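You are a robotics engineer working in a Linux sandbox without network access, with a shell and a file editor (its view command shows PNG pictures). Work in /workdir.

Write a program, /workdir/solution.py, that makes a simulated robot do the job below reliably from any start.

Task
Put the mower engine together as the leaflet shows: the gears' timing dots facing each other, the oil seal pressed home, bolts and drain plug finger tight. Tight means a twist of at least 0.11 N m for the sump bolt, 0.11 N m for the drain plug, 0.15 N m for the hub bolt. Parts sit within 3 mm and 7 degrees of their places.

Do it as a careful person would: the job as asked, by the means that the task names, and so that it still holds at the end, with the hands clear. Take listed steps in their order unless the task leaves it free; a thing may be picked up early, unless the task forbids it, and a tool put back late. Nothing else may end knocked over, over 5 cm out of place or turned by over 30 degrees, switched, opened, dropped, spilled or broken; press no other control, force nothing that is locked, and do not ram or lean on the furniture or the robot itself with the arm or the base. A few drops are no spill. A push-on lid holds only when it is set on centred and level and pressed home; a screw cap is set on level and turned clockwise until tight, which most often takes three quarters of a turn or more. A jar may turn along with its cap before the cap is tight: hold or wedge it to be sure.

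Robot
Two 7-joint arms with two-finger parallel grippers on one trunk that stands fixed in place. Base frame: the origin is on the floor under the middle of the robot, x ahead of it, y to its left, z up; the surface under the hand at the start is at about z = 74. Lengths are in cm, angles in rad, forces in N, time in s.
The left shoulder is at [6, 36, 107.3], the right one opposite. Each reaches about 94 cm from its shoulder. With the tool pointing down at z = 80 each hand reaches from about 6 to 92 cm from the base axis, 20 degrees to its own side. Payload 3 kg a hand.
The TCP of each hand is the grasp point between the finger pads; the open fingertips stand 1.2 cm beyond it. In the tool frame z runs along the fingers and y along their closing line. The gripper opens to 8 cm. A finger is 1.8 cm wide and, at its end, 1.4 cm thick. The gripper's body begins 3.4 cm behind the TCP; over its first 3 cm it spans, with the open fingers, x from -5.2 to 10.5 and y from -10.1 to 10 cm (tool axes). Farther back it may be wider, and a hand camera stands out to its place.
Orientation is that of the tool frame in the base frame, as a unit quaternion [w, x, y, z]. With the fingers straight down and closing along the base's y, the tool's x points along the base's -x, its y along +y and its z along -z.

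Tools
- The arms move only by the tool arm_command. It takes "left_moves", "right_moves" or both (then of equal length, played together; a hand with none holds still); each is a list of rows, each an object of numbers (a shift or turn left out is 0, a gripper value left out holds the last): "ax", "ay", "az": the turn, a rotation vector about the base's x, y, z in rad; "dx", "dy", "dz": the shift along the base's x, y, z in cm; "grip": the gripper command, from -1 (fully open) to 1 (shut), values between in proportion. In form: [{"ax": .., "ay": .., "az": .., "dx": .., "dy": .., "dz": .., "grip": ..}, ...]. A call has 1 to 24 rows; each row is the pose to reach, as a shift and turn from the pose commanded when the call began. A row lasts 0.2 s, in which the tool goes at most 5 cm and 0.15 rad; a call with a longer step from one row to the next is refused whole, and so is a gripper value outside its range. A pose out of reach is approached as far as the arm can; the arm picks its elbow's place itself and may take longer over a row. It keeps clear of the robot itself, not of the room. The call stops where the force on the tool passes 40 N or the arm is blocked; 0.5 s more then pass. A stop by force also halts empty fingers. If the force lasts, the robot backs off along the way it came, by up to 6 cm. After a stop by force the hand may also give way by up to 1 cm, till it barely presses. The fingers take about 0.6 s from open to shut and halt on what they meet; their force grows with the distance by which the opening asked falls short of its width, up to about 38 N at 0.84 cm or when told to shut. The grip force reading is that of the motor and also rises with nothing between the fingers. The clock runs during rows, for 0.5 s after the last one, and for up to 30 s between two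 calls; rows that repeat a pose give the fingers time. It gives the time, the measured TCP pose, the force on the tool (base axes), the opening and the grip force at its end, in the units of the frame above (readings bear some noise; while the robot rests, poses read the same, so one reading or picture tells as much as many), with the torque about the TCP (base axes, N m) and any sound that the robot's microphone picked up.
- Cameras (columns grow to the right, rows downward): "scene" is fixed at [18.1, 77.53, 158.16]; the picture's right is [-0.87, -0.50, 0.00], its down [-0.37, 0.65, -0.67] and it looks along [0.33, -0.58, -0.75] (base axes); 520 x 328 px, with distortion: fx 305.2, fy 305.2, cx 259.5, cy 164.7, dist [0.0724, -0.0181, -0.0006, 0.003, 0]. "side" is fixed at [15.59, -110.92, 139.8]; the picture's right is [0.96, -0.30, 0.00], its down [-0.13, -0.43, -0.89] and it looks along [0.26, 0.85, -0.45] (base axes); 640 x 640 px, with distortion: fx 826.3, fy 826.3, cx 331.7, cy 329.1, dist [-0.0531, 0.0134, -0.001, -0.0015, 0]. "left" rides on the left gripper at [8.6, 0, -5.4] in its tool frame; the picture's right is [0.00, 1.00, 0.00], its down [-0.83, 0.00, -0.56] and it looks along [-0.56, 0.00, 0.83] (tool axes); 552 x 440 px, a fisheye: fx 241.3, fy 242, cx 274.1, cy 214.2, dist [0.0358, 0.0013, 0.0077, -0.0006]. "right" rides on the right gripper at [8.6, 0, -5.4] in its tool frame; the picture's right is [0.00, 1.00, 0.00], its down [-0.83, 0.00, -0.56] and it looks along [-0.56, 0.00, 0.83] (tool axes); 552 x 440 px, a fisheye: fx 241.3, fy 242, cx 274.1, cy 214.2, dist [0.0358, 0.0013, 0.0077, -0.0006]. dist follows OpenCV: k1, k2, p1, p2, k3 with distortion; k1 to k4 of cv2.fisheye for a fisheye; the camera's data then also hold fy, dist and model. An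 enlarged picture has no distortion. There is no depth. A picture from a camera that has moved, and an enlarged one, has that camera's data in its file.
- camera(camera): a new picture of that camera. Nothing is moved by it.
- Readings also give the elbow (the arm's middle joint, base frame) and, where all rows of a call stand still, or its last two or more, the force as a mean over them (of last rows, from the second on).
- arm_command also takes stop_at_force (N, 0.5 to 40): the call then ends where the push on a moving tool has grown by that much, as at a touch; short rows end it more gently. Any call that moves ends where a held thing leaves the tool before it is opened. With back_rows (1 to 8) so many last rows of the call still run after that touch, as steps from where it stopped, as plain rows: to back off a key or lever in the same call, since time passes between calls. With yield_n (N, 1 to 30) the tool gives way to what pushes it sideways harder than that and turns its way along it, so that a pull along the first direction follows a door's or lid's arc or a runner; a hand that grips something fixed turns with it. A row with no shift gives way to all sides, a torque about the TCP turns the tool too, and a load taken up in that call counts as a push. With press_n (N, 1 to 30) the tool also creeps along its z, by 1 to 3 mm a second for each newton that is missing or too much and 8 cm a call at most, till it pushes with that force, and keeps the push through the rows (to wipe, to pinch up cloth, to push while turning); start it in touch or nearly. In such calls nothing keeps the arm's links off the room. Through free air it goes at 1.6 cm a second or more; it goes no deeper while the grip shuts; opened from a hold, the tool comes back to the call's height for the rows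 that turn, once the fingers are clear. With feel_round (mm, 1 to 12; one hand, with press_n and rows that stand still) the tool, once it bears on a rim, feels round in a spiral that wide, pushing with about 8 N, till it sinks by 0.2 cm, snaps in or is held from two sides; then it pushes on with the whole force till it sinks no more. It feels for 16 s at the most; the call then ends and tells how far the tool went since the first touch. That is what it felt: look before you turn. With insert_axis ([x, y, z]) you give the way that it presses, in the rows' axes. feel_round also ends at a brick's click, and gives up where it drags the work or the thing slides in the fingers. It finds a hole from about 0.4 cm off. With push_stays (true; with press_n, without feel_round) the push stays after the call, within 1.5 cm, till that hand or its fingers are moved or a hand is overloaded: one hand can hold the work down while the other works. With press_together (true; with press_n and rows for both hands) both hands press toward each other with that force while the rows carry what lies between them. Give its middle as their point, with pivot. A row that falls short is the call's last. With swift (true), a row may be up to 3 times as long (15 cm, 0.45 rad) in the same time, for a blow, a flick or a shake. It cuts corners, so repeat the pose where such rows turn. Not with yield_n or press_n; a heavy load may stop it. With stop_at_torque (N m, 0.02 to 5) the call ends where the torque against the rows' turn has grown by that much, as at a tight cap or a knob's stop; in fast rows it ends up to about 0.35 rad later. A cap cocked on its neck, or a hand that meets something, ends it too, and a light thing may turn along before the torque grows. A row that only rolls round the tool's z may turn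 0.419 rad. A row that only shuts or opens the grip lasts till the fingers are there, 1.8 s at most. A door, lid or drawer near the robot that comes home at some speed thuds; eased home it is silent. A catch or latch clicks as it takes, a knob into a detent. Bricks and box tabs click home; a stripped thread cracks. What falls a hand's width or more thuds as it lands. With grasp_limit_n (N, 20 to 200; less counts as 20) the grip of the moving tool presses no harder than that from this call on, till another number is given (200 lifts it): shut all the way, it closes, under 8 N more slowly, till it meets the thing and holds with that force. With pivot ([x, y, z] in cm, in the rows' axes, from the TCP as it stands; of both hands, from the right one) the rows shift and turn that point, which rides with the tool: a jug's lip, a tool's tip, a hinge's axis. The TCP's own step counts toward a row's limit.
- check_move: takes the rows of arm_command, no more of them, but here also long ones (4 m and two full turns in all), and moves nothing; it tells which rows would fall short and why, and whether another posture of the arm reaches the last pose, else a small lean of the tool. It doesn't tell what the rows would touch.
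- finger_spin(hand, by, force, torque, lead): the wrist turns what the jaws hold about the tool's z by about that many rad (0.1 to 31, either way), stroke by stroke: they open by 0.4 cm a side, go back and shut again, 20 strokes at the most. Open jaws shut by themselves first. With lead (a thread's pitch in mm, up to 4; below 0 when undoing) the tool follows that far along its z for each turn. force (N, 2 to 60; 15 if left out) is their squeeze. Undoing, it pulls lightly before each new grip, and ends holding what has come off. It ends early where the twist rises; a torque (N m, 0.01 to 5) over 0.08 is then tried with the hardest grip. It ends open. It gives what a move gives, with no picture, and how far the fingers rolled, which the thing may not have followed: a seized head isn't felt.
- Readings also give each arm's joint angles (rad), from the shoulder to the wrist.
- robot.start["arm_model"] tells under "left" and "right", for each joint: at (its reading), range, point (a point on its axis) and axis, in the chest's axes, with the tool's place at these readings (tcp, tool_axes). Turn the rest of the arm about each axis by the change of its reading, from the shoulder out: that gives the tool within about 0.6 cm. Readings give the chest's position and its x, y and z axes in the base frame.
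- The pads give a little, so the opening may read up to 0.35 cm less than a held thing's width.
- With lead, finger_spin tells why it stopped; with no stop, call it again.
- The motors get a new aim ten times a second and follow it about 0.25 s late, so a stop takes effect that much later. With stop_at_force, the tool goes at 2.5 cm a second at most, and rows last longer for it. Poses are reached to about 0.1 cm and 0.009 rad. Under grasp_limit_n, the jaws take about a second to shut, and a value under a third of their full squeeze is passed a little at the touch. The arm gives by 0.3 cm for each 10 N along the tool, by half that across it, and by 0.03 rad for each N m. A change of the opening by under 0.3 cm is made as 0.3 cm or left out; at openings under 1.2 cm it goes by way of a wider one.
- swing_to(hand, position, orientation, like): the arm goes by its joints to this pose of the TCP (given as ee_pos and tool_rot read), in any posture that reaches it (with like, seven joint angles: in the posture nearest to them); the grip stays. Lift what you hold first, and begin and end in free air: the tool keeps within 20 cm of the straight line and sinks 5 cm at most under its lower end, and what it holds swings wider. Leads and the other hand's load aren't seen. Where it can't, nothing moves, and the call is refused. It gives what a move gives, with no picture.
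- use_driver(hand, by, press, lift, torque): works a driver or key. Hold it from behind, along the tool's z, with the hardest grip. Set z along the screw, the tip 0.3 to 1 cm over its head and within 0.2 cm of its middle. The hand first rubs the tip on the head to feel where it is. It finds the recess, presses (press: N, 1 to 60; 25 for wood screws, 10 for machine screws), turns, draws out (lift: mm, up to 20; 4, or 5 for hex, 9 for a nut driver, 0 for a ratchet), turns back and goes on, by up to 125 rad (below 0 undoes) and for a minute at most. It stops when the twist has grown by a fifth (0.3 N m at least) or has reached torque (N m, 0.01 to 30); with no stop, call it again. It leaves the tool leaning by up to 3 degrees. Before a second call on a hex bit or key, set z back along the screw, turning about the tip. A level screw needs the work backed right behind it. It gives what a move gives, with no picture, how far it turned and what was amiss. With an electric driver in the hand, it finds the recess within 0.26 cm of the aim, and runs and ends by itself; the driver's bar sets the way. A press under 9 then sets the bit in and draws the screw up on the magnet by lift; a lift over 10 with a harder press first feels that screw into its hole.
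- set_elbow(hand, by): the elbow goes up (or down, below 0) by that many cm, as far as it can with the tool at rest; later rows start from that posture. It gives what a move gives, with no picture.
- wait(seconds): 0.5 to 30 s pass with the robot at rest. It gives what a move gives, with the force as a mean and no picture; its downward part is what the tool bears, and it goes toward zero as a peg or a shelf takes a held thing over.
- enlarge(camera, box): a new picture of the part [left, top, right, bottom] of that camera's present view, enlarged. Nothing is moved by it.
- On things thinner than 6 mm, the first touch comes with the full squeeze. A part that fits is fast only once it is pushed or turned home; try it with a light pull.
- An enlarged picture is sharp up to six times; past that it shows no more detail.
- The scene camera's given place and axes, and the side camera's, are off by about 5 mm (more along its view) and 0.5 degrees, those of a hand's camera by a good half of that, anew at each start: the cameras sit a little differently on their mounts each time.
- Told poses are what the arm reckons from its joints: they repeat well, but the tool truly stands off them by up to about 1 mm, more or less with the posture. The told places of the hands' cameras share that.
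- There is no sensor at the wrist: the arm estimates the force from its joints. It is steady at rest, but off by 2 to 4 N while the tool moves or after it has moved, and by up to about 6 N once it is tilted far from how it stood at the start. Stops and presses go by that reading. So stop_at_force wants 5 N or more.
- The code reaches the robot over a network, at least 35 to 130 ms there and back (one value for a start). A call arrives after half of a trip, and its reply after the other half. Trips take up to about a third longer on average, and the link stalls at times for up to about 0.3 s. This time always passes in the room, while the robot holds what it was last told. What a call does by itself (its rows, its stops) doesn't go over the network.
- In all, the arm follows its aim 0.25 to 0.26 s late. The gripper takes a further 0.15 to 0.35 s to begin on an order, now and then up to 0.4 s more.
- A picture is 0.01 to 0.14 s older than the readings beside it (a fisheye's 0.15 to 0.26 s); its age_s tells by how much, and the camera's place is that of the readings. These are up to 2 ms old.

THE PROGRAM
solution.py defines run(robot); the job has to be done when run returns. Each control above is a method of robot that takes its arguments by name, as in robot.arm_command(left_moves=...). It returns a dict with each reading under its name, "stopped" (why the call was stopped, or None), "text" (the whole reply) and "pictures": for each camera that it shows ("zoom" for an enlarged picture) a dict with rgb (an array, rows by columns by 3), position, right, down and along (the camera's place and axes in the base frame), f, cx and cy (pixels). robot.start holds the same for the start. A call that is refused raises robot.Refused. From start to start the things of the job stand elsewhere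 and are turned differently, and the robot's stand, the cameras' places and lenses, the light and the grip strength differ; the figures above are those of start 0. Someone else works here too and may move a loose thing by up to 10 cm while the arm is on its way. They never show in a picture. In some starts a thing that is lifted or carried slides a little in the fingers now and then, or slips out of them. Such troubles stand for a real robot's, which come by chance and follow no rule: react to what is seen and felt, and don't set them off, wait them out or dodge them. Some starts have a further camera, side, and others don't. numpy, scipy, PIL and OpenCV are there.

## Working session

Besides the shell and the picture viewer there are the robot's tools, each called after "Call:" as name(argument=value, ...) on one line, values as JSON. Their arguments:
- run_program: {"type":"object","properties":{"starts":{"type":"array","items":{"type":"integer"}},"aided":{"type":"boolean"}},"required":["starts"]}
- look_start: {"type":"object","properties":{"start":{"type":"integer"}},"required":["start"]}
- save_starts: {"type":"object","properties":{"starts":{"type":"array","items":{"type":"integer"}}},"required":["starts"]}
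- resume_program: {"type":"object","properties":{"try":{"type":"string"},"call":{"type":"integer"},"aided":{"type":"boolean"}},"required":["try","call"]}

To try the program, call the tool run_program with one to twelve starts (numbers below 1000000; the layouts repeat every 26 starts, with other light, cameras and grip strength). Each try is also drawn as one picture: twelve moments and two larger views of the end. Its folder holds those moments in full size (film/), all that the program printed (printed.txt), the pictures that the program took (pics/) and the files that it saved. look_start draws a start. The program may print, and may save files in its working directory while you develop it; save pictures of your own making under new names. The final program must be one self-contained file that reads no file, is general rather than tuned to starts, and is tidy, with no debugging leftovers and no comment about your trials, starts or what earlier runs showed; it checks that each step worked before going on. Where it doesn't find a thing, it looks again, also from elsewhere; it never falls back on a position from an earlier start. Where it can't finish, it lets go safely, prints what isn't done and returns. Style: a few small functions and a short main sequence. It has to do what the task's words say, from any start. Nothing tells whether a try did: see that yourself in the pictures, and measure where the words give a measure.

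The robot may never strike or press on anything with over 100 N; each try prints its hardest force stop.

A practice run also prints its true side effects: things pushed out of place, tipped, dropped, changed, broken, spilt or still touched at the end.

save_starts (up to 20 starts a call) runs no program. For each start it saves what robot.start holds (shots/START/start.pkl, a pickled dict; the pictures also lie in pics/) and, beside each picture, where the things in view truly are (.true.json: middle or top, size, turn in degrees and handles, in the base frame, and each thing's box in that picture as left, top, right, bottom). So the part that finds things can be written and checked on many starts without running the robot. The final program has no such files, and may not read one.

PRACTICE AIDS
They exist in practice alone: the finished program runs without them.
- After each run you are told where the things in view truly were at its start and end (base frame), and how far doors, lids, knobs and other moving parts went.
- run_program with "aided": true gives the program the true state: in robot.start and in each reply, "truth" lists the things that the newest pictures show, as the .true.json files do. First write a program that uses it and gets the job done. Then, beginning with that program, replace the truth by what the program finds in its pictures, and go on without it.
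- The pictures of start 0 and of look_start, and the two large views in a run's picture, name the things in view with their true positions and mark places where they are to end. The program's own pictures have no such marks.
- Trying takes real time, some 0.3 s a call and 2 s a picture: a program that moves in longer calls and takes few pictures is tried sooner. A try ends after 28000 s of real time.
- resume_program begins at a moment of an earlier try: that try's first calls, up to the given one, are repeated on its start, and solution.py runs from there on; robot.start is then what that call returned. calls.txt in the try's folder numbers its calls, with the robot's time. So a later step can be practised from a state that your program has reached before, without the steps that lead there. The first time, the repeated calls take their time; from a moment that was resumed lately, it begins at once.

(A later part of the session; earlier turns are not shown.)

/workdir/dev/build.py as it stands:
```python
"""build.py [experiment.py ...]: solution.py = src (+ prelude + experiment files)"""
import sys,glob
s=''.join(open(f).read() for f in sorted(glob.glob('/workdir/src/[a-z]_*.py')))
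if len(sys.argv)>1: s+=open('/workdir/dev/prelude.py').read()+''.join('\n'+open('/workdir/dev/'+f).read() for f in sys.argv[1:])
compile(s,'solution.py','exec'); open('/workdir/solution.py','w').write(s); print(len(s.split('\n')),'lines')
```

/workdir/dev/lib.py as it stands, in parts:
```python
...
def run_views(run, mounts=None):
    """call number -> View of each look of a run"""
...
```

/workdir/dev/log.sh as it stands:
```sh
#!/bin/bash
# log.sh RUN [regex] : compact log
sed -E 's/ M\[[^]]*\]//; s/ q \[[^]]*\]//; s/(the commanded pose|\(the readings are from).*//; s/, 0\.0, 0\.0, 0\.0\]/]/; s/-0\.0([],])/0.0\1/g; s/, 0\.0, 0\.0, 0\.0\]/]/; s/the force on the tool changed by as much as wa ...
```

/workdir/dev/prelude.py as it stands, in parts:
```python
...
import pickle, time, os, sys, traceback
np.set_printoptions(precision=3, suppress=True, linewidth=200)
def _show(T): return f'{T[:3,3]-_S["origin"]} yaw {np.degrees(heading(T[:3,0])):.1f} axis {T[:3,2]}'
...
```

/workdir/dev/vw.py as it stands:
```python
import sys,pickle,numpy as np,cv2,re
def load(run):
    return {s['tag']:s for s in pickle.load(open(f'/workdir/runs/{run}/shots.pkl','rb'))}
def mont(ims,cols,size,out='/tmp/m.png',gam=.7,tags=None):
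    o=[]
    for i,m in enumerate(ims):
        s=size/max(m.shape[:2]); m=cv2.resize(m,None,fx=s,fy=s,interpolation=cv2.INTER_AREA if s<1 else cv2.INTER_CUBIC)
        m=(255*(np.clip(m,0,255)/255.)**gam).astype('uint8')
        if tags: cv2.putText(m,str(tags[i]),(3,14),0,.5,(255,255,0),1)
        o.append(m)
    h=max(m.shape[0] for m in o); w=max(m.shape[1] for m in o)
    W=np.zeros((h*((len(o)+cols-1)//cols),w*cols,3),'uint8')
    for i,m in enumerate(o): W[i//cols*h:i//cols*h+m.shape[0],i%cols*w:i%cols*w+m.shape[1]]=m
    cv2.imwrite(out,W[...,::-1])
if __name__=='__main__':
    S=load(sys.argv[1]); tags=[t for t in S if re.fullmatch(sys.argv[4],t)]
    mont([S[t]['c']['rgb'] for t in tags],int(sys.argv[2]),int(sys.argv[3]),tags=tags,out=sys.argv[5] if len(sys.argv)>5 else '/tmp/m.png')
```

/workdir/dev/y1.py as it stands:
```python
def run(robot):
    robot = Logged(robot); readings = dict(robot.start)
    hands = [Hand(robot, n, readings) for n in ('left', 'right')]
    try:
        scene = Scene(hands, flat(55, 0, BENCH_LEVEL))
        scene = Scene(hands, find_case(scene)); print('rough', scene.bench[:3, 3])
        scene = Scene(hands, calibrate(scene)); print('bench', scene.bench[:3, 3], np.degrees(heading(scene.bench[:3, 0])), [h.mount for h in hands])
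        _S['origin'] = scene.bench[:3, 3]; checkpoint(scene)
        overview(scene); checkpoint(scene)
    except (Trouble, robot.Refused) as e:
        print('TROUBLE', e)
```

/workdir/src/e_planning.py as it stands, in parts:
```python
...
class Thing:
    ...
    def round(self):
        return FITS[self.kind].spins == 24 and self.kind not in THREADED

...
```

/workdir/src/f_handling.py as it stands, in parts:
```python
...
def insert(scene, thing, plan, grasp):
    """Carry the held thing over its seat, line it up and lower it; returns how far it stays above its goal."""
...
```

```bash
cd /workdir; ls runs | tail -3; dev/log.sh 034_start2 . 200
```

```text
033_start3
034_start2
034_start9
  fit_0002_001_case share 0.72 at [58.132  7.871 73.898] yaw -0.5 axis [0. 0. 1.] moved [ 0.227  0.066 -0.102] turned [ 0.     0.    -0.464]
rough [58.132  7.871 73.898]
   3 t6 swing r   -> [29.94, -61.96, 111.93] side -180 tilt 0.3 F[2.0, 0.9, -0.9] o8.0 g0.0 dq 0.03
   4 t8 swing l   -> [49.54, 9.85, 107.92] side 180 tilt 10.1 F[0.0, 0.0, 0.6] o8.0 g0.1 dq 0.18
   5 t10 arm_c l 5x[0.0, 0.0, -7.0] g8.0  -> [49.54, 9.9, 100.89] side -180 tilt 10.0 F[0.7, -1.0, 1.7] o8.0 g0.1
   7 t11 arm_c l 6x[0.0, 0.0, 7.01]  -> [49.54, 9.9, 107.96] side -180 tilt 10.0 F[-0.5, -1.0, 0.5] o8.0 g0.0
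   8 t13 swing l   -> [64.65, 18.51, 107.87] side 150 tilt 0.1 F[-1.3, 0.1, 0.6] o8.0 g0.0 dq 0.16
   9 t15 arm_c l 5x[0.0, 0.0, -7.0] g8.0  -> [64.68, 18.58, 100.87] side 150 tilt 0.3 F[-0.3, 0.8, -0.2] o8.0 g0.0
   11 t17 arm_c l 6x[0.0, 0.0, 7.03]  -> [64.62, 18.52, 107.98] side 150 tilt 0.3 F[-0.7, 0.5, -0.7] o8.0 g0.0
   12 t19 swing l   -> [51.63, 7.82, 107.9] side 30 tilt 34.9 F[2.1, -0.5, 1.4] o8.0 g0.1 dq 0.14
   13 t21 arm_c l 5x[0.0, 0.0, -7.0] g8.0  -> [51.61, 7.81, 100.9] side 30 tilt 34.9 F[0.9, 0.0, 1.5] o8.0 g0.0
   15 t23 arm_c l 6x[0.0, 0.0, 7.0]  -> [51.58, 7.81, 107.94] side 30 tilt 34.9 F[-0.4, -0.1, 1.9] o8.0 g0.0
   16 t26 swing l   -> [49.66, 1.17, 107.92] side -30 tilt 0.2 F[-1.2, -0.1, 0.6] o8.0 g0.0 dq 0.17
   17 t27 arm_c l 5x[0.0, 0.0, -7.0] g8.0  -> [49.64, 1.26, 100.9] side -30 tilt 0.3 F[0.2, 0.0, -0.2] o8.0 g0.1
  fit_0018_002_case share 0.88 at [57.907  7.837 73.981] yaw 0.1 axis [0. 0. 1.] moved [-0.225 -0.034  0.083] turned [0.    0.    0.518]
   19 t30 arm_c l 6x[0.0, 0.0, 7.0]  -> [49.64, 1.16, 107.96] side -30 tilt 0.4 F[-0.3, 0.8, 0.8] o8.0 g0.0
   20 t34 swing l   -> [29.92, 61.99, 111.94] side 180 tilt 0.2 F[-1.1, 0.7, 1.0] o8.0 g0.1 dq 0.04
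   21 t37 swing r   -> [48.31, 14.62, 107.92] side -150 tilt 10.2 F[1.7, 1.6, 0.0] o8.0 g0.1 dq 0.15
   22 t39 arm_c r 5x[0.0, 0.0, -7.0] g8.0  -> [48.33, 14.64, 100.95] side -150 tilt 10.2 F[1.9, -1.2, -0.6] o8.0 g0.1
   24 t41 arm_c r 6x[0.0, 0.0, 6.95]  -> [48.36, 14.59, 107.86] side -150 tilt 10.2 F[0.6, 0.6, -3.4] o8.0 g0.1
   25 t44 swing r   -> [61.47, 15.34, 107.86] side 120 tilt 0.1 F[0.5, -0.5, 0.3] o8.0 g0.0 dq 0.19
   26 t45 arm_c r 5x[0.0, 0.0, -7.0] g8.0  -> [61.49, 15.32, 100.88] side 120 tilt 0.1 F[1.0, 1.0, -0.5] o8.0 g0.0
   28 t47 arm_c r 6x[0.0, 0.0, 7.02]  -> [61.5, 15.36, 107.94] side 120 tilt 0.1 F[0.7, 0.9, -2.1] o8.0 g0.1
   29 t52 swing r   -> [51.61, 11.88, 107.94] side -30 tilt 34.8 F[-0.1, 2.0, -1.3] o8.0 g0.1 dq 0.12
   30 t54 arm_c r 5x[0.0, 0.0, -7.0] g8.0  -> [51.7, 11.85, 100.95] side -30 tilt 35.0 F[0.2, 3.0, 0.0] o8.0 g0.0
   32 t56 arm_c r 6x[0.0, 0.0, 6.95]  -> [51.7, 11.82, 107.92] side -30 tilt 34.8 F[-1.2, 2.2, -0.4] o8.0 g0.1
   33 t57 swing r   -> [52.82, 4.41, 107.89] side -60 tilt 0.3 F[1.0, 0.4, -1.3] o8.0 g0.0 dq 0.17
   34 t59 arm_c r 5x[0.0, 0.0, -7.0] g8.0  -> [52.78, 4.37, 100.85] side -60 tilt 0.3 F[0.2, 0.6, -1.9] o8.0 g0.1
  fit_0035_003_case share 0.85 at [57.958  7.961 73.895] yaw -0.2 axis [0. 0. 1.] moved [-0.174  0.09  -0.003] turned [0.    0.    0.283]
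bench [57.932  7.899 73.938] -0.06389222530695 [array([ 0.348,  0.358, -0.962,  0.001, -0.001,  0.001]), array([ 0.177, -0.289, -0.194,  0.   , -0.006,  0.006])]
CHECKPOINT 35 {}
   36 t61 arm_c r 6x[0.0, 0.0, 7.09]  -> [-5.13, -3.53, 34.07] side -60 tilt 0.3 F[1.2, 0.6, -2.5] o8.0 g0.0
   37 t63 swing r   -> [-9.73, -32.11, 34.02] side -120 tilt 0.1 F[0.4, 0.3, -0.5] o8.0 g0.1 dq 0.01
   39 t66 swing r   -> [14.51, -33.53, 33.99] side -60 tilt 15.2 F[-1.4, 1.3, -0.2] o8.0 g0.1 dq 0.00
   41 t68 swing r   -> [11.95, -6.3, 34.02] side -30 tilt 15.2 F[-0.2, 1.5, -0.9] o8.0 g0.1 dq 0.03
   43 t72 swing r   -> [-14.02, -2.64, 33.96] side -90 tilt 15.4 F[0.3, 0.4, -1.5] o8.0 g0.1 dq 0.02
   45 t76 swing r   -> [-17.49, 13.18, 33.97] side 60 tilt 14.9 F[1.6, 0.2, -0.5] o8.0 g0.1 dq 0.06
   47 t80 swing r   -> [-27.95, -69.97, 38.0] side 180 tilt 0.1 F[2.8, -0.6, -0.3] o8.0 g0.1 dq 0.04
   48 t83 swing l   -> [14.55, 13.03, 33.98] side 60 tilt 15.3 F[0.3, -0.5, 1.0] o8.0 g0.0 dq 0.03
   50 t85 swing l   -> [18.04, 42.31, 33.97] side 90 tilt 15.0 F[0.3, -0.7, -0.3] o8.0 g0.0 dq 0.01
   52 t87 swing l   -> [-6.42, 44.91, 34.02] side 150 tilt 0.2 F[0.3, 0.4, -0.2] o8.0 g0.0 dq 0.02
CHECKPOINT 53 {}
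```

```bash
cd /workdir && python3 - <<'E'
p='/workdir/dev/prelude.py'; s=open(p).read()
s=s.replace("np.set_printoptions(","_print = print\ndef print(*a, **k):\n    with open('log.txt', 'a') as g: _print(*a, file=g)\n    if a and str(a[0]).startswith(('TROUBLE', 'Not done', 'Done', 'SUM')): _print(*a, flush=True)\nnp.set_printoptions(",1)
open(p,'w').write(s)
p='/workdir/dev/log.sh'; s=open(p).read()
s=s.replace("/workdir/runs/$1*/printed.txt","$(ls /workdir/runs/$1*/log.txt /workdir/runs/$1*/printed.txt 2>/dev/null | head -1)")
open(p,'w').write(s)
E
cat > /tmp/a.py <<'E'
import sys; sys.path.insert(0,'/workdir/dev')
from lib import *
V=run_views('034_start2'); print([(k,v.rgb.shape,round(v.lens['f'])) for k,v in V.items()])
mont([v.rgb for k,v in V.items() if k>35],3,552,gam=.8)
E
python3 /tmp/a.py
```

```text
[(1, (440, 552, 3), 241), (2, (440, 552, 3), 241), (6, (552, 552, 3), 637), (10, (552, 552, 3), 451), (14, (552, 552, 3), 674), (18, (552, 552, 3), 459), (23, (552, 552, 3), 554), (27, (552, 552, 3), 585), (31, (552, 552, 3), 674), (35, (552, 552, 3), 583), (38, (552, 552, 3), 426), (40, (552, 552, 3), 500), (42, (552, 552, 3), 467), (44, (552, 552, 3), 447), (46, (552, 552, 3), 423), (49, (552, 552, 3), 485), (51, (552, 552, 3), 518), (53, (552, 552, 3), 455)]
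```

View /tmp/m.png

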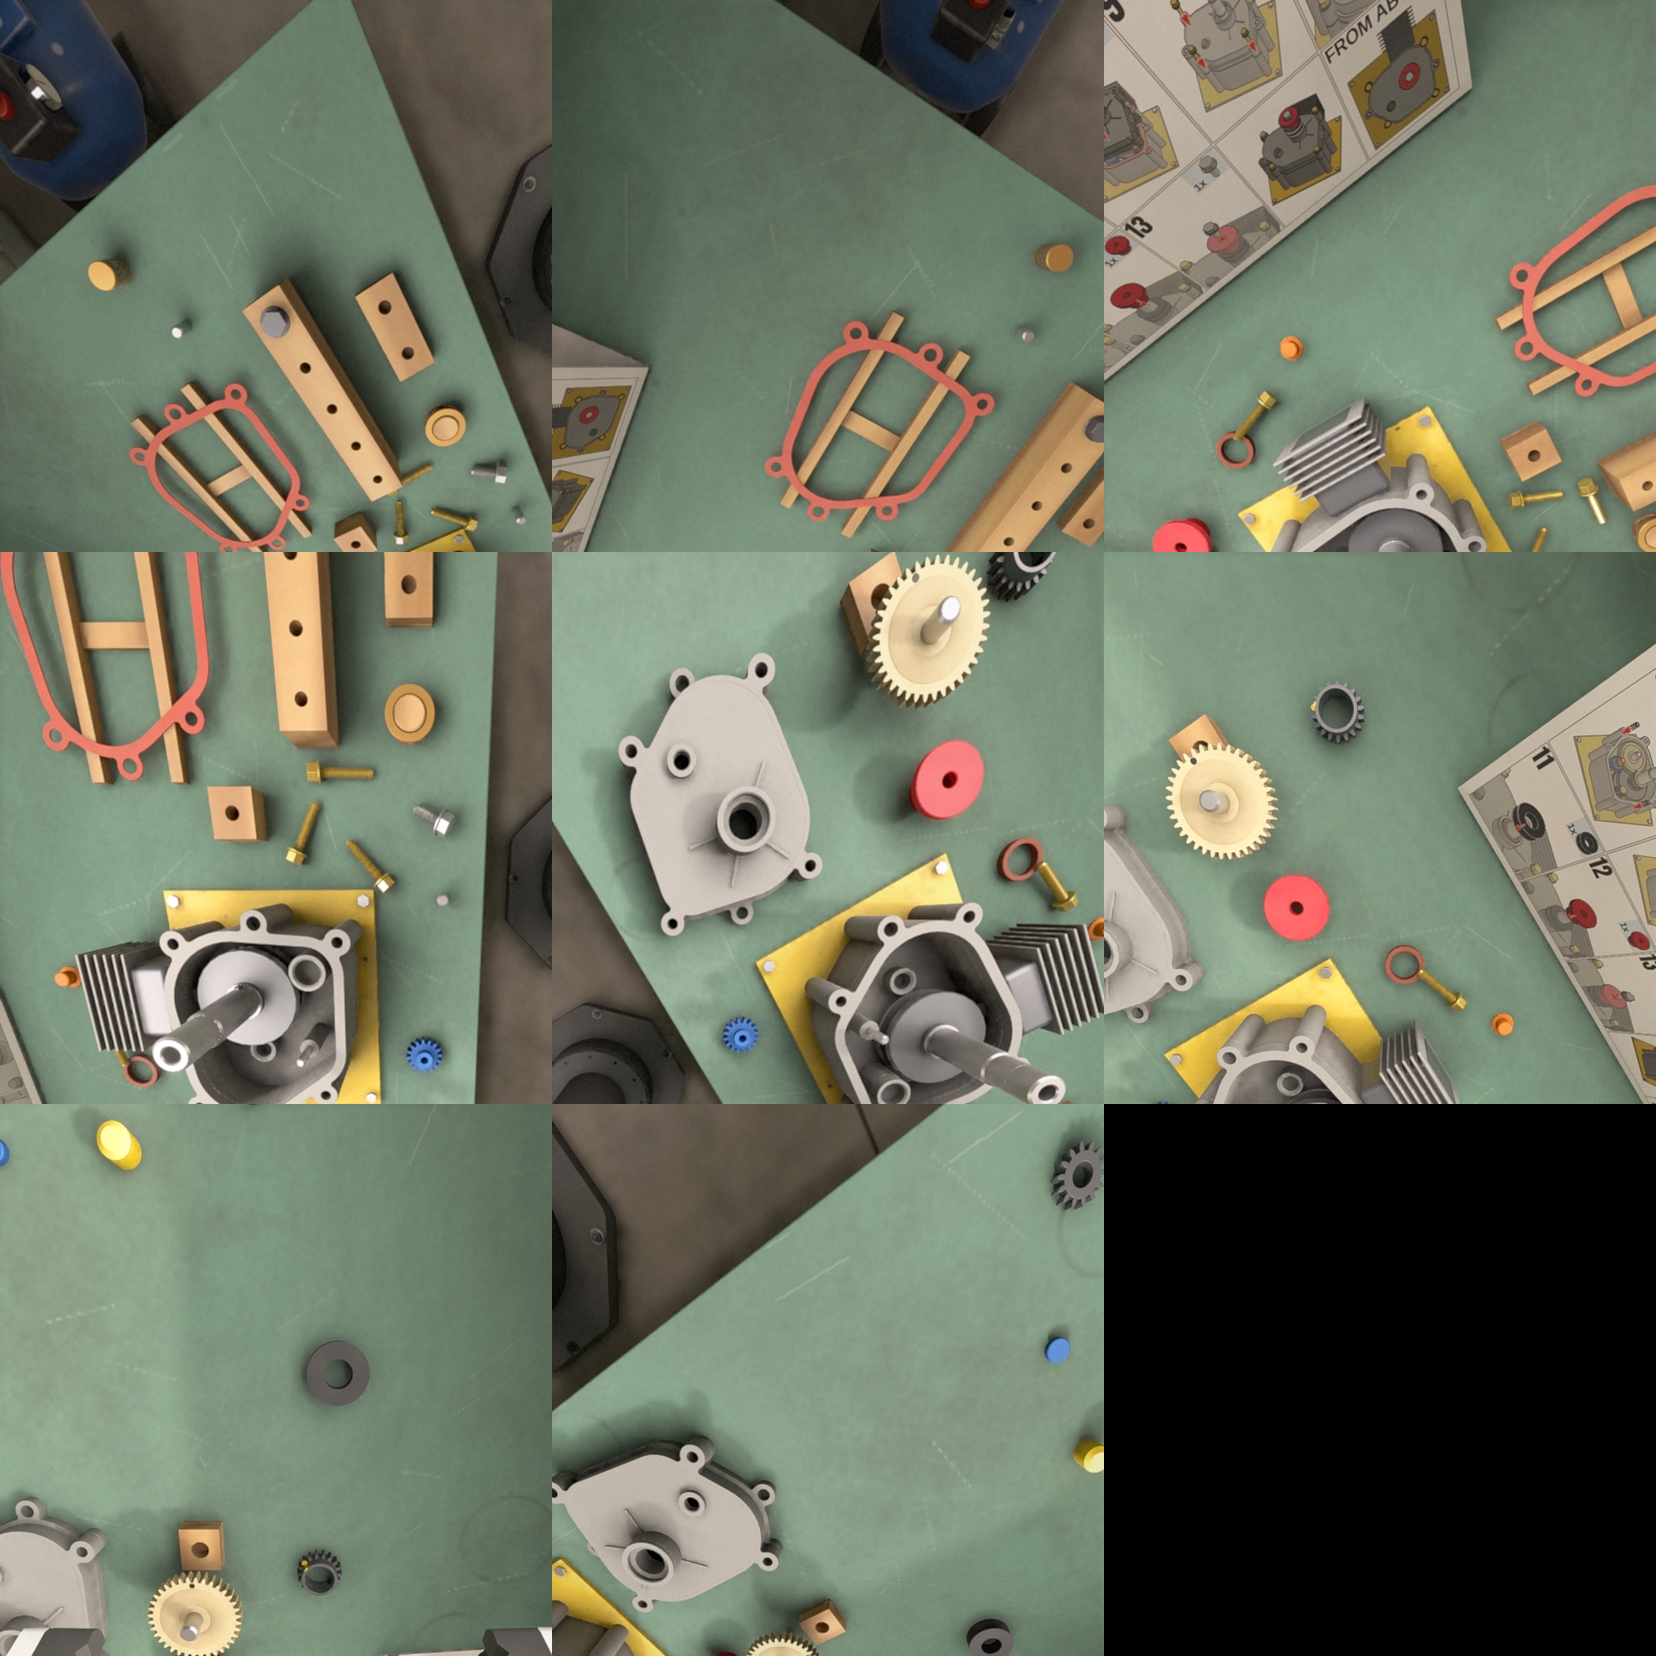

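```bash
cd /workdir && python3 dev/build.py y1.py
```

```text
1290 lines
```

Call:
run_program(starts=[0,1,3,4,5,6,7,8,10,11,12], aided=true)

```text
start 0: the program ran to its end; ended at 86 s after 53 calls; force stops 0; side effects: none; picture: runs/035_start0/film.png
truly, at the start (base frame, cm): crank gear middle [74.5, 35.2, 75.1], turned -44.0 degrees; camshaft middle [45.2, 25.7, 78.0], turned 4.0 degrees; governor gear middle [70.9, 15.2, 75.1], turned 104.0 degrees; governor spool middle [64.6, 13.3, 74.7], turned 79.0 degrees; oil strainer middle [42.7, -25.3, 75.5], turned -86.0 degrees; thrust washer middle [39.5, -18.5, 75.5], turned -90.0 degrees; dowel pin middle [75.2, -19.3, 75.2], turned -74.0 degrees; dowel pin middle [38.4, -10.7, 75.2], turned 82.0 degrees; sump gasket middle [61.1, -23.8, 75.3], turned -90.0 degrees; sump cover middle [46.2, 45.4, 76.6], turned -100.0 degrees; drive pulley middle [73.2, 25.0, 74.9], turned 44.0 degrees; drive hub middle [55.9, 26.7, 75.6], turned -152.0 degrees; oil seal middle [70.3, -2.4, 74.4], turned -92.0 degrees; sump bolt middle [35.9, -24.2, 74.6], turned -108.0 degrees; sump bolt middle [35.1, -35.5, 74.6], turned -31.0 degrees; sump bolt middle [40.7, -7.6, 74.7], turned 27.0 degrees
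truly, at the end (base frame, cm): crank gear middle [74.5, 35.2, 75.1], turned -44.0 degrees; camshaft middle [45.2, 25.7, 78.0], turned 4.0 degrees; governor gear middle [70.9, 15.2, 75.1], turned 104.0 degrees; governor spool middle [64.6, 13.3, 74.7], turned 79.0 degrees; oil strainer middle [42.7, -25.3, 75.5], turned -86.0 degrees; thrust washer middle [39.5, -18.5, 75.5], turned -90.0 degrees; dowel pin middle [75.2, -19.3, 75.2], turned -74.0 degrees; dowel pin middle [38.4, -10.7, 75.2], turned 82.0 degrees; sump gasket middle [61.1, -23.8, 75.3], turned -90.0 degrees; sump cover middle [46.2, 45.4, 76.6], turned -100.0 degrees; drive pulley middle [73.2, 25.0, 74.9], turned 44.0 degrees; drive hub middle [55.9, 26.7, 75.6], turned -152.0 degrees; oil seal middle [70.3, -2.4, 74.4], turned -92.0 degrees; sump bolt middle [35.9, -24.2, 74.6], turned -108.0 degrees; sump bolt middle [35.1, -35.5, 74.6], turned -31.0 degrees; sump bolt middle [40.7, -7.6, 74.7], turned 27.0 degrees

start 1: the program ran to its end; ended at 59 s after 35 calls; force stops 0; side effects: none; picture: runs/035_start1/film.png
truly, at the start (base frame, cm): crank gear middle [79.4, 26.9, 75.1], turned 50.0 degrees; camshaft middle [66.0, 34.8, 78.0], turned -52.0 degrees; governor gear middle [49.5, 0.9, 75.1], turned 108.0 degrees; governor spool middle [66.7, -7.6, 74.7], turned -45.0 degrees; oil strainer middle [74.0, -20.1, 75.5], turned 140.0 degrees; thrust washer middle [39.5, -38.5, 75.5], turned -90.0 degrees; dowel pin middle [41.4, -13.2, 75.2], turned 121.0 degrees; dowel pin middle [64.3, -62.5, 75.2], turned 97.0 degrees; sump gasket middle [61.1, -43.8, 75.3], turned -90.0 degrees; sump cover middle [47.7, 18.8, 76.6], turned 68.0 degrees; drive pulley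 middle [75.8, 14.9, 74.9], turned 33.0 degrees; drive hub middle [65.2, 5.6, 75.6], turned 88.0 degrees; oil seal middle [73.2, -14.1, 74.4], turned -114.0 degrees; sump bolt middle [39.8, -22.8, 74.7], turned -154.0 degrees; sump bolt middle [46.2, -59.6, 74.6], turned -152.0 degrees; sump bolt middle [54.8, -56.3, 74.6], turned -49.0 degrees
truly, at the end (base frame, cm): crank gear middle [79.4, 26.9, 75.1], turned 50.0 degrees; camshaft middle [66.0, 34.8, 78.0], turned -52.0 degrees; governor gear middle [49.5, 0.9, 75.1], turned 108.0 degrees; governor spool middle [66.7, -7.6, 74.7], turned -45.0 degrees; oil strainer middle [74.0, -20.1, 75.5], turned 140.0 degrees; thrust washer middle [39.5, -38.5, 75.5], turned -90.0 degrees; dowel pin middle [41.4, -13.2, 75.2], turned 121.0 degrees; dowel pin middle [64.3, -62.5, 75.2], turned 97.0 degrees; sump gasket middle [61.1, -43.8, 75.3], turned -90.0 degrees; sump cover middle [47.7, 18.8, 76.6], turned 68.0 degrees; drive pulley middle [75.8, 14.9, 74.9], turned 33.0 degrees; drive hub middle [65.2, 5.6, 75.6], turned 88.0 degrees; oil seal middle [73.2, -14.1, 74.4], turned -114.0 degrees; sump bolt middle [39.8, -22.8, 74.7], turned -154.0 degrees; sump bolt middle [46.2, -59.6, 74.6], turned -152.0 degrees; sump bolt middle [54.8, -56.3, 74.6], turned -49.0 degrees
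TROUBLE the engine does not show clearly

start 3: the program ran to its end; ended at 40 s after 25 calls; force stops 0; side effects: none; picture: runs/035_start3/film.png
truly, at the start (base frame, cm): crank gear middle [80.4, 20.2, 75.1], turned -5.0 degrees; camshaft middle [75.0, 50.4, 78.0], turned 93.0 degrees; governor gear middle [73.8, 22.2, 75.1], turned -147.0 degrees; governor spool middle [41.7, 33.7, 74.7], turned 100.0 degrees; oil strainer middle [55.5, -2.5, 75.5], turned 83.0 degrees; thrust washer middle [44.5, -3.5, 75.5], turned -90.0 degrees; dowel pin middle [40.0, -6.6, 75.2], turned 166.0 degrees; dowel pin middle [52.1, -27.8, 75.2], turned 109.0 degrees; sump gasket middle [66.1, -8.8, 75.3], turned -90.0 degrees; sump cover middle [49.8, 53.9, 76.6], turned -91.0 degrees; drive pulley middle [86.9, 59.3, 74.9], turned 107.0 degrees; drive hub middle [61.0, 33.9, 75.6], turned -29.0 degrees; oil seal middle [44.9, -21.1, 74.4], turned -169.0 degrees; sump bolt middle [52.9, 5.4, 74.6], turned -51.0 degrees; sump bolt middle [42.6, 17.1, 74.6], turned -154.0 degrees; sump bolt middle [47.8, 6.7, 74.7], turned 119.0 degrees
truly, at the end (base frame, cm): crank gear middle [80.4, 20.2, 75.1], turned -5.0 degrees; camshaft middle [75.0, 50.4, 78.0], turned 93.0 degrees; governor gear middle [73.8, 22.2, 75.1], turned -147.0 degrees; governor spool middle [41.7, 33.7, 74.7], turned 100.0 degrees; oil strainer middle [55.5, -2.5, 75.5], turned 83.0 degrees; thrust washer middle [44.5, -3.5, 75.5], turned -90.0 degrees; dowel pin middle [40.0, -6.6, 75.2], turned 166.0 degrees; dowel pin middle [52.1, -27.8, 75.2], turned 109.0 degrees; sump gasket middle [66.1, -8.8, 75.3], turned -90.0 degrees; sump cover middle [49.8, 53.9, 76.6],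 turned -91.0 degrees; drive pulley middle [86.9, 59.3, 74.9], turned 107.0 degrees; drive hub middle [61.0, 33.9, 75.6], turned -29.0 degrees; oil seal middle [44.9, -21.1, 74.4], turned -169.0 degrees; sump bolt middle [52.9, 5.4, 74.6], turned -51.0 degrees; sump bolt middle [42.6, 17.1, 74.6], turned -154.0 degrees; sump bolt middle [47.8, 6.7, 74.7], turned 119.0 degrees
TROUBLE it found no way there; nothing moved

start 4: the program ran to its end; ended at 84 s after 53 calls; force stops 0; side effects: none; picture: runs/035_start4/film.png
truly, at the start (base frame, cm): crank gear middle [51.7, 44.7, 75.1], turned 78.0 degrees; camshaft middle [72.6, 33.1, 78.0], turned -28.0 degrees; governor gear middle [33.3, 17.6, 75.1], turned 79.0 degrees; governor spool middle [40.0, 9.3, 74.7], turned -10.0 degrees; oil strainer middle [28.6, -17.6, 75.5], turned 60.0 degrees; thrust washer middle [29.5, -28.5, 75.5], turned -90.0 degrees; dowel pin middle [33.7, -18.7, 75.2], turned 170.0 degrees; dowel pin middle [37.3, -15.5, 75.8], turned -116.0 degrees; sump gasket middle [51.1, -33.8, 75.3], turned -90.0 degrees; sump cover middle [34.3, 31.9, 76.6], turned -8.0 degrees; drive pulley middle [64.6, 20.1, 74.9], turned 157.0 degrees; drive hub middle [30.4, 2.2, 75.6], turned -145.0 degrees; oil seal middle [58.9, -20.6, 74.4], turned 91.0 degrees; sump bolt middle [34.4, -24.1, 74.6], turned -105.0 degrees; sump bolt middle [32.6, -46.5, 74.6], turned -157.0 degrees; sump bolt middle [52.9, -16.7, 74.6], turned 108.0 degrees
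truly, at the end (base frame, cm): crank gear middle [51.7, 44.7, 75.1], turned 78.0 degrees; camshaft middle [72.6, 33.1, 78.0], turned -28.0 degrees; governor gear middle [33.3, 17.6, 75.1], turned 79.0 degrees; governor spool middle [40.0, 9.3, 74.7], turned -10.0 degrees; oil strainer middle [28.6, -17.6, 75.5], turned 60.0 degrees; thrust washer middle [29.5, -28.5, 75.5], turned -90.0 degrees; dowel pin middle [33.7, -18.7, 75.2], turned 170.0 degrees; dowel pin middle [37.3, -15.5, 75.8], turned -116.0 degrees; sump gasket middle [51.1, -33.8, 75.3], turned -90.0 degrees; sump cover middle [34.3, 31.9, 76.6], turned -8.0 degrees; drive pulley middle [64.6, 20.1, 74.9], turned 157.0 degrees; drive hub middle [30.4, 2.2, 75.6], turned -145.0 degrees; oil seal middle [58.9, -20.6, 74.4], turned 91.0 degrees; sump bolt middle [34.4, -24.1, 74.6], turned -105.0 degrees; sump bolt middle [32.6, -46.5, 74.6], turned -157.0 degrees; sump bolt middle [52.9, -16.7, 74.6], turned 108.0 degrees

start 5: the program ran to its end; ended at 90 s after 54 calls; force stops 0; side effects: none; picture: runs/035_start5/film.png
truly, at the start (base frame, cm): crank gear middle [33.6, 24.1, 75.1], turned -130.0 degrees; camshaft middle [80.2, 57.2, 78.0], turned -166.0 degrees; governor gear middle [62.3, 29.2, 75.1], turned 36.0 degrees; governor spool middle [61.0, 20.9, 74.7], turned 114.0 degrees; oil strainer middle [39.3, 2.5, 75.5], turned 130.0 degrees; thrust washer middle [34.5, -3.5, 75.5], turned -90.0 degrees; dowel pin middle [33.8, 4.5, 75.2], turned -98.0 degrees; dowel pin middle [30.4, -6.9, 75.2], turned -27.0 degrees; sump gasket middle [56.1, -8.8, 75.3], turned -90.0 degrees; sump cover middle [42.7, 46.0, 76.6], turned -86.0 degrees; drive pulley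 middle [59.6, 42.6, 74.9], turned 36.0 degrees; drive hub middle [69.2, 40.5, 75.6], turned 82.0 degrees; oil seal middle [68.9, 12.3, 74.4], turned -170.0 degrees; sump bolt middle [67.8, 8.7, 74.7], turned -70.0 degrees; sump bolt middle [60.3, 7.0, 74.6], turned -151.0 degrees; sump bolt middle [36.6, -25.6, 74.7], turned 115.0 degrees
truly, at the end (base frame, cm): crank gear middle [33.6, 24.1, 75.1], turned -130.0 degrees; camshaft middle [80.2, 57.2, 78.0], turned -166.0 degrees; governor gear middle [62.3, 29.2, 75.1], turned 36.0 degrees; governor spool middle [61.0, 20.9, 74.7], turned 114.0 degrees; oil strainer middle [39.3, 2.5, 75.5], turned 130.0 degrees; thrust washer middle [34.5, -3.5, 75.5], turned -90.0 degrees; dowel pin middle [33.8, 4.5, 75.2], turned -98.0 degrees; dowel pin middle [30.4, -6.9, 75.2], turned -27.0 degrees; sump gasket middle [56.1, -8.8, 75.3], turned -90.0 degrees; sump cover middle [42.7, 46.0, 76.6], turned -86.0 degrees; drive pulley middle [59.6, 42.6, 74.9], turned 36.0 degrees; drive hub middle [69.2, 40.5, 75.6], turned 82.0 degrees; oil seal middle [68.9, 12.3, 74.4], turned -170.0 degrees; sump bolt middle [67.8, 8.7, 74.7], turned -70.0 degrees; sump bolt middle [60.3, 7.0, 74.6], turned -151.0 degrees; sump bolt middle [36.6, -25.6, 74.7], turned 115.0 degrees

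start 6: the program ran to its end; ended at 39 s after 25 calls; force stops 0; side effects: none; picture: runs/035_start6/film.png
truly, at the start (base frame, cm): crank gear middle [93.9, 34.1, 75.1], turned -169.0 degrees; camshaft middle [71.6, 6.9, 78.0], turned 161.0 degrees; governor gear middle [54.9, -10.5, 75.1], turned -61.0 degrees; governor spool middle [86.5, 40.4, 74.7], turned -158.0 degrees; oil strainer middle [82.4, -18.3, 75.5], turned 106.0 degrees; thrust washer middle [54.5, -28.5, 75.5], turned -90.0 degrees; dowel pin middle [54.3, 1.2, 75.2], turned -65.0 degrees; dowel pin middle [66.4, -41.7, 75.2], turned 8.0 degrees; sump gasket middle [76.1, -33.8, 75.3], turned -90.0 degrees; sump cover middle [58.3, 30.8, 76.6], turned -125.0 degrees; drive pulley middle [90.1, 22.9, 74.9], turned 144.0 degrees; drive hub middle [78.9, 32.0, 75.6], turned 159.0 degrees; oil seal middle [74.8, -45.9, 74.4], turned -57.0 degrees; sump bolt middle [67.3, -50.6, 74.6], turned -126.0 degrees; sump bolt middle [57.9, -39.9, 74.6], turned -178.0 degrees; sump bolt middle [53.1, -15.2, 74.6], turned 74.0 degrees
truly, at the end (base frame, cm): crank gear middle [93.9, 34.1, 75.1], turned -169.0 degrees; camshaft middle [71.6, 6.9, 78.0], turned 161.0 degrees; governor gear middle [54.9, -10.5, 75.1], turned -61.0 degrees; governor spool middle [86.5, 40.4, 74.7], turned -158.0 degrees; oil strainer middle [82.4, -18.3, 75.5], turned 106.0 degrees; thrust washer middle [54.5, -28.5, 75.5], turned -90.0 degrees; dowel pin middle [54.3, 1.2, 75.2], turned -65.0 degrees; dowel pin middle [66.4, -41.7, 75.2], turned 8.0 degrees; sump gasket middle [76.1, -33.8, 75.3], turned -90.0 degrees; sump cover middle [58.3, 30.8, 76.6], turned -125.0 degrees; drive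 pulley middle [90.1, 22.9, 74.9], turned 144.0 degrees; drive hub middle [78.9, 32.0, 75.6], turned 159.0 degrees; oil seal middle [74.8, -45.9, 74.4], turned -57.0 degrees; sump bolt middle [67.3, -50.6, 74.6], turned -126.0 degrees; sump bolt middle [57.9, -39.9, 74.6], turned -178.0 degrees; sump bolt middle [53.1, -15.2, 74.6], turned 74.0 degrees
TROUBLE it found no way there; nothing moved

start 7: the program ran to its end; ended at 44 s after 25 calls; force stops 0; side effects: none; picture: runs/035_start7/film.png
truly, at the start (base frame, cm): crank gear middle [69.2, 42.7, 75.1], turned -166.0 degrees; camshaft middle [70.2, 8.3, 78.0], turned 116.0 degrees; governor gear middle [53.0, 4.8, 75.1], turned -78.0 degrees; governor spool middle [82.4, 2.2, 74.7], turned 71.0 degrees; oil strainer middle [50.1, -53.2, 75.5], turned 59.0 degrees; thrust washer middle [54.5, -28.5, 75.5], turned -90.0 degrees; dowel pin middle [67.7, -14.0, 75.8], turned -24.0 degrees; dowel pin middle [53.9, -21.3, 75.2], turned -16.0 degrees; sump gasket middle [76.1, -33.8, 75.3], turned -90.0 degrees; sump cover middle [64.2, 26.0, 76.6], turned 86.0 degrees; drive pulley middle [91.2, 27.5, 74.9], turned 114.0 degrees; drive hub middle [81.3, 8.0, 75.6], turned 175.0 degrees; oil seal middle [83.9, -20.5, 74.4], turned -171.0 degrees; sump bolt middle [53.9, -3.1, 74.7], turned -112.0 degrees; sump bolt middle [86.3, -27.4, 74.7], turned 136.0 degrees; sump bolt middle [55.5, -13.2, 74.6], turned -119.0 degrees
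truly, at the end (base frame, cm): crank gear middle [69.2, 42.7, 75.1], turned -166.0 degrees; camshaft middle [70.2, 8.3, 78.0], turned 116.0 degrees; governor gear middle [53.0, 4.8, 75.1], turned -78.0 degrees; governor spool middle [82.4, 2.2, 74.7], turned 71.0 degrees; oil strainer middle [50.1, -53.2, 75.5], turned 59.0 degrees; thrust washer middle [54.5, -28.5, 75.5], turned -90.0 degrees; dowel pin middle [67.7, -14.0, 75.8], turned -24.0 degrees; dowel pin middle [53.9, -21.3, 75.2], turned -16.0 degrees; sump gasket middle [76.1, -33.8, 75.3], turned -90.0 degrees; sump cover middle [64.2, 26.0, 76.6], turned 86.0 degrees; drive pulley middle [91.2, 27.5, 74.9], turned 114.0 degrees; drive hub middle [81.3, 8.0, 75.6], turned 175.0 degrees; oil seal middle [83.9, -20.5, 74.4], turned -171.0 degrees; sump bolt middle [53.9, -3.1, 74.7], turned -112.0 degrees; sump bolt middle [86.3, -27.4, 74.7], turned 136.0 degrees; sump bolt middle [55.5, -13.2, 74.6], turned -119.0 degrees
TROUBLE it found no way there; nothing moved

start 8: the program ran to its end; ended at 55 s after 35 calls; force stops 0; side effects: none; picture: runs/035_start8/film.png
truly, at the start (base frame, cm): crank gear middle [75.9, 34.8, 75.1], turned 110.0 degrees; camshaft middle [67.2, 48.7, 78.0], turned 44.0 degrees; governor gear middle [70.8, -9.5, 75.1], turned -179.0 degrees; governor spool middle [50.2, 15.7, 74.7], turned 139.0 degrees; oil strainer middle [53.3, -18.1, 75.5], turned -119.0 degrees; thrust washer middle [44.5, -23.5, 75.5], turned -90.0 degrees; dowel pin middle [42.9, 7.7, 75.2], turned -79.0 degrees; dowel pin middle [45.3, -42.2, 75.2], turned -15.0 degrees; sump gasket middle [66.1, -28.8, 75.3], turned -90.0 degrees; sump cover middle [49.6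, 29.6, 76.6], turned -81.0 degrees; drive pulley middle [74.2, 14.4, 74.9], turned -166.0 degrees; drive hub middle [64.6, 18.9, 75.6], turned 38.0 degrees; oil seal middle [72.8, 1.7, 74.4], turned -101.0 degrees; sump bolt middle [58.6, -45.0, 74.6], turned -18.0 degrees; sump bolt middle [51.7, -43.8, 74.6], turned -99.0 degrees; sump bolt middle [42.5, -12.7, 74.6], turned -170.0 degrees
truly, at the end (base frame, cm): crank gear middle [75.9, 34.8, 75.1], turned 110.0 degrees; camshaft middle [67.2, 48.7, 78.0], turned 44.0 degrees; governor gear middle [70.8, -9.5, 75.1], turned -179.0 degrees; governor spool middle [50.2, 15.7, 74.7], turned 139.0 degrees; oil strainer middle [53.3, -18.1, 75.5], turned -119.0 degrees; thrust washer middle [44.5, -23.5, 75.5], turned -90.0 degrees; dowel pin middle [42.9, 7.7, 75.2], turned -79.0 degrees; dowel pin middle [45.3, -42.2, 75.2], turned -15.0 degrees; sump gasket middle [66.1, -28.8, 75.3], turned -90.0 degrees; sump cover middle [49.6, 29.6, 76.6], turned -81.0 degrees; drive pulley middle [74.2, 14.4, 74.9], turned -166.0 degrees; drive hub middle [64.6, 18.9, 75.6], turned 38.0 degrees; oil seal middle [72.8, 1.7, 74.4], turned -101.0 degrees; sump bolt middle [58.6, -45.0, 74.6], turned -18.0 degrees; sump bolt middle [51.7, -43.8, 74.6], turned -99.0 degrees; sump bolt middle [42.5, -12.7, 74.6], turned -170.0 degrees
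TROUBLE the engine does not show clearly

start 10: the program ran to its end; ended at 23 s after 16 calls; force stops 0; side effects: none; picture: runs/035_start10/film.png
truly, at the start (base frame, cm): crank gear middle [54.3, -5.5, 75.1], turned 174.0 degrees; camshaft middle [63.3, 17.2, 78.0], turned 8.0 degrees; governor gear middle [61.0, 1.2, 75.1], turned 141.0 degrees; governor spool middle [44.9, -8.5, 74.7], turned -34.0 degrees; oil strainer middle [47.4, -50.0, 75.5], turned 164.0 degrees; thrust washer middle [44.5, -43.5, 75.5], turned -90.0 degrees; dowel pin middle [49.7, -66.2, 75.2], turned -173.0 degrees; dowel pin middle [45.8, -34.5, 75.2], turned -162.0 degrees; sump gasket middle [66.1, -48.8, 75.3], turned -90.0 degrees; sump cover middle [47.8, 11.3, 76.6], turned -92.0 degrees; drive pulley middle [83.5, 7.8, 74.9], turned 67.0 degrees; drive hub middle [73.2, -1.9, 75.6], turned -125.0 degrees; oil seal middle [40.2, -17.8, 74.4], turned -158.0 degrees; sump bolt middle [41.1, -25.0, 74.6], turned -119.0 degrees; sump bolt middle [51.1, -39.2, 74.6], turned -83.0 degrees; sump bolt middle [69.6, -33.5, 74.6], turned 38.0 degrees
truly, at the end (base frame, cm): crank gear middle [54.3, -5.5, 75.1], turned 174.0 degrees; camshaft middle [63.3, 17.2, 78.0], turned 8.0 degrees; governor gear middle [61.0, 1.2, 75.1], turned 141.0 degrees; governor spool middle [44.9, -8.5, 74.7], turned -34.0 degrees; oil strainer middle [47.4, -50.0, 75.5], turned 164.0 degrees; thrust washer middle [44.5, -43.5, 75.5], turned -90.0 degrees; dowel pin middle [49.7, -66.2, 75.2], turned -173.0 degrees; dowel pin middle [45.8, -34.5, 75.2], turned -162.0 degrees; sump gasket middle [66.1, -48.8, 75.3], turned -90.0 degrees; sump cover middle [47.8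, 11.3, 76.6], turned -92.0 degrees; drive pulley middle [83.5, 7.8, 74.9], turned 67.0 degrees; drive hub middle [73.2, -1.9, 75.6], turned -125.0 degrees; oil seal middle [40.2, -17.8, 74.4], turned -158.0 degrees; sump bolt middle [41.1, -25.0, 74.6], turned -119.0 degrees; sump bolt middle [51.1, -39.2, 74.6], turned -83.0 degrees; sump bolt middle [69.6, -33.5, 74.6], turned 38.0 degrees
TROUBLE it found no way there; nothing moved

start 11: the program ran to its end; ended at 87 s after 53 calls; force stops 0; side effects: none; picture: runs/035_start11/film.png
truly, at the start (base frame, cm): crank gear middle [85.1, 34.0, 75.1], turned 25.0 degrees; camshaft middle [73.9, 22.3, 78.0], turned 100.0 degrees; governor gear middle [68.9, 12.4, 75.1], turned 104.0 degrees; governor spool middle [36.9, 15.3, 74.7], turned 5.0 degrees; oil strainer middle [63.3, -8.5, 75.5], turned 50.0 degrees; thrust washer middle [39.5, -18.5, 75.5], turned -90.0 degrees; dowel pin middle [43.5, -42.3, 75.2], turned -12.0 degrees; dowel pin middle [59.3, -38.6, 75.2], turned -67.0 degrees; sump gasket middle [61.1, -23.8, 75.3], turned -90.0 degrees; sump cover middle [48.0, 34.8, 76.6], turned -92.0 degrees; drive pulley middle [57.1, 50.1, 74.9], turned -178.0 degrees; drive hub middle [68.8, 43.6, 75.6], turned 162.0 degrees; oil seal middle [40.7, 9.6, 74.4], turned -117.0 degrees; sump bolt middle [37.7, -40.5, 74.6], turned -175.0 degrees; sump bolt middle [42.1, 12.3, 75.0], turned 108.0 degrees; sump bolt middle [42.9, -9.7, 74.6], turned -38.0 degrees
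truly, at the end (base frame, cm): crank gear middle [85.1, 34.0, 75.1], turned 25.0 degrees; camshaft middle [73.9, 22.3, 78.0], turned 100.0 degrees; governor gear middle [68.9, 12.4, 75.1], turned 104.0 degrees; governor spool middle [36.9, 15.3, 74.7], turned 5.0 degrees; oil strainer middle [63.3, -8.5, 75.5], turned 50.0 degrees; thrust washer middle [39.5, -18.5, 75.5], turned -90.0 degrees; dowel pin middle [43.5, -42.3, 75.2], turned -12.0 degrees; dowel pin middle [59.3, -38.6, 75.2], turned -67.0 degrees; sump gasket middle [61.1, -23.8, 75.3], turned -90.0 degrees; sump cover middle [48.0, 34.8, 76.6], turned -92.0 degrees; drive pulley middle [57.1, 50.1, 74.9], turned -178.0 degrees; drive hub middle [68.8, 43.6, 75.6], turned 162.0 degrees; oil seal middle [40.7, 9.6, 74.4], turned -117.0 degrees; sump bolt middle [37.7, -40.5, 74.6], turned -175.0 degrees; sump bolt middle [42.1, 12.3, 75.0], turned 108.0 degrees; sump bolt middle [42.9, -9.7, 74.6], turned -38.0 degrees

start 12: the program ran to its end; ended at 87 s after 53 calls; force stops 0; side effects: none; picture: runs/035_start12/film.png
truly, at the start (base frame, cm): crank gear middle [73.9, 17.9, 75.1], turned 36.0 degrees; camshaft middle [72.0, 34.0, 78.4], turned -140.0 degrees; governor gear middle [73.3, 57.4, 75.1], turned -92.0 degrees; governor spool middle [73.5, 46.0, 74.7], turned 30.0 degrees; oil strainer middle [45.8, -24.0, 75.5], turned -73.0 degrees; thrust washer middle [49.5, -18.5, 75.5], turned -90.0 degrees; dowel pin middle [49.7, 0.0, 75.2], turned 122.0 degrees; dowel pin middle [45.5, -19.8, 75.2], turned -107.0 degrees; sump gasket middle [71.1, -23.8, 75.3], turned -90.0 degrees; sump cover middle [53.2, 25.5, 76.6], turned -108.0 degrees; drive pulley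 middle [85.2, 42.7, 74.9], turned -53.0 degrees; drive hub middle [91.7, 33.4, 75.6], turned 155.0 degrees; oil seal middle [46.2, 9.9, 74.4], turned -52.0 degrees; sump bolt middle [48.4, -10.8, 74.6], turned 85.0 degrees; sump bolt middle [77.6, -8.3, 74.7], turned -32.0 degrees; sump bolt middle [46.9, -40.7, 74.6], turned -153.0 degrees
truly, at the end (base frame, cm): crank gear middle [73.9, 17.9, 75.1], turned 36.0 degrees; camshaft middle [72.0, 34.0, 78.4], turned -140.0 degrees; governor gear middle [73.3, 57.4, 75.1], turned -92.0 degrees; governor spool middle [73.5, 46.0, 74.7], turned 30.0 degrees; oil strainer middle [45.8, -24.0, 75.5], turned -73.0 degrees; thrust washer middle [49.5, -18.5, 75.5], turned -90.0 degrees; dowel pin middle [49.7, 0.0, 75.2], turned 122.0 degrees; dowel pin middle [45.5, -19.8, 75.2], turned -107.0 degrees; sump gasket middle [71.1, -23.8, 75.3], turned -90.0 degrees; sump cover middle [53.2, 25.5, 76.6], turned -108.0 degrees; drive pulley middle [85.2, 42.7, 74.9], turned -53.0 degrees; drive hub middle [91.7, 33.4, 75.6], turned 155.0 degrees; oil seal middle [46.2, 9.9, 74.4], turned -52.0 degrees; sump bolt middle [48.4, -10.8, 74.6], turned 85.0 degrees; sump bolt middle [77.6, -8.3, 74.7], turned -32.0 degrees; sump bolt middle [46.9, -40.7, 74.6], turned -153.0 degrees
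```

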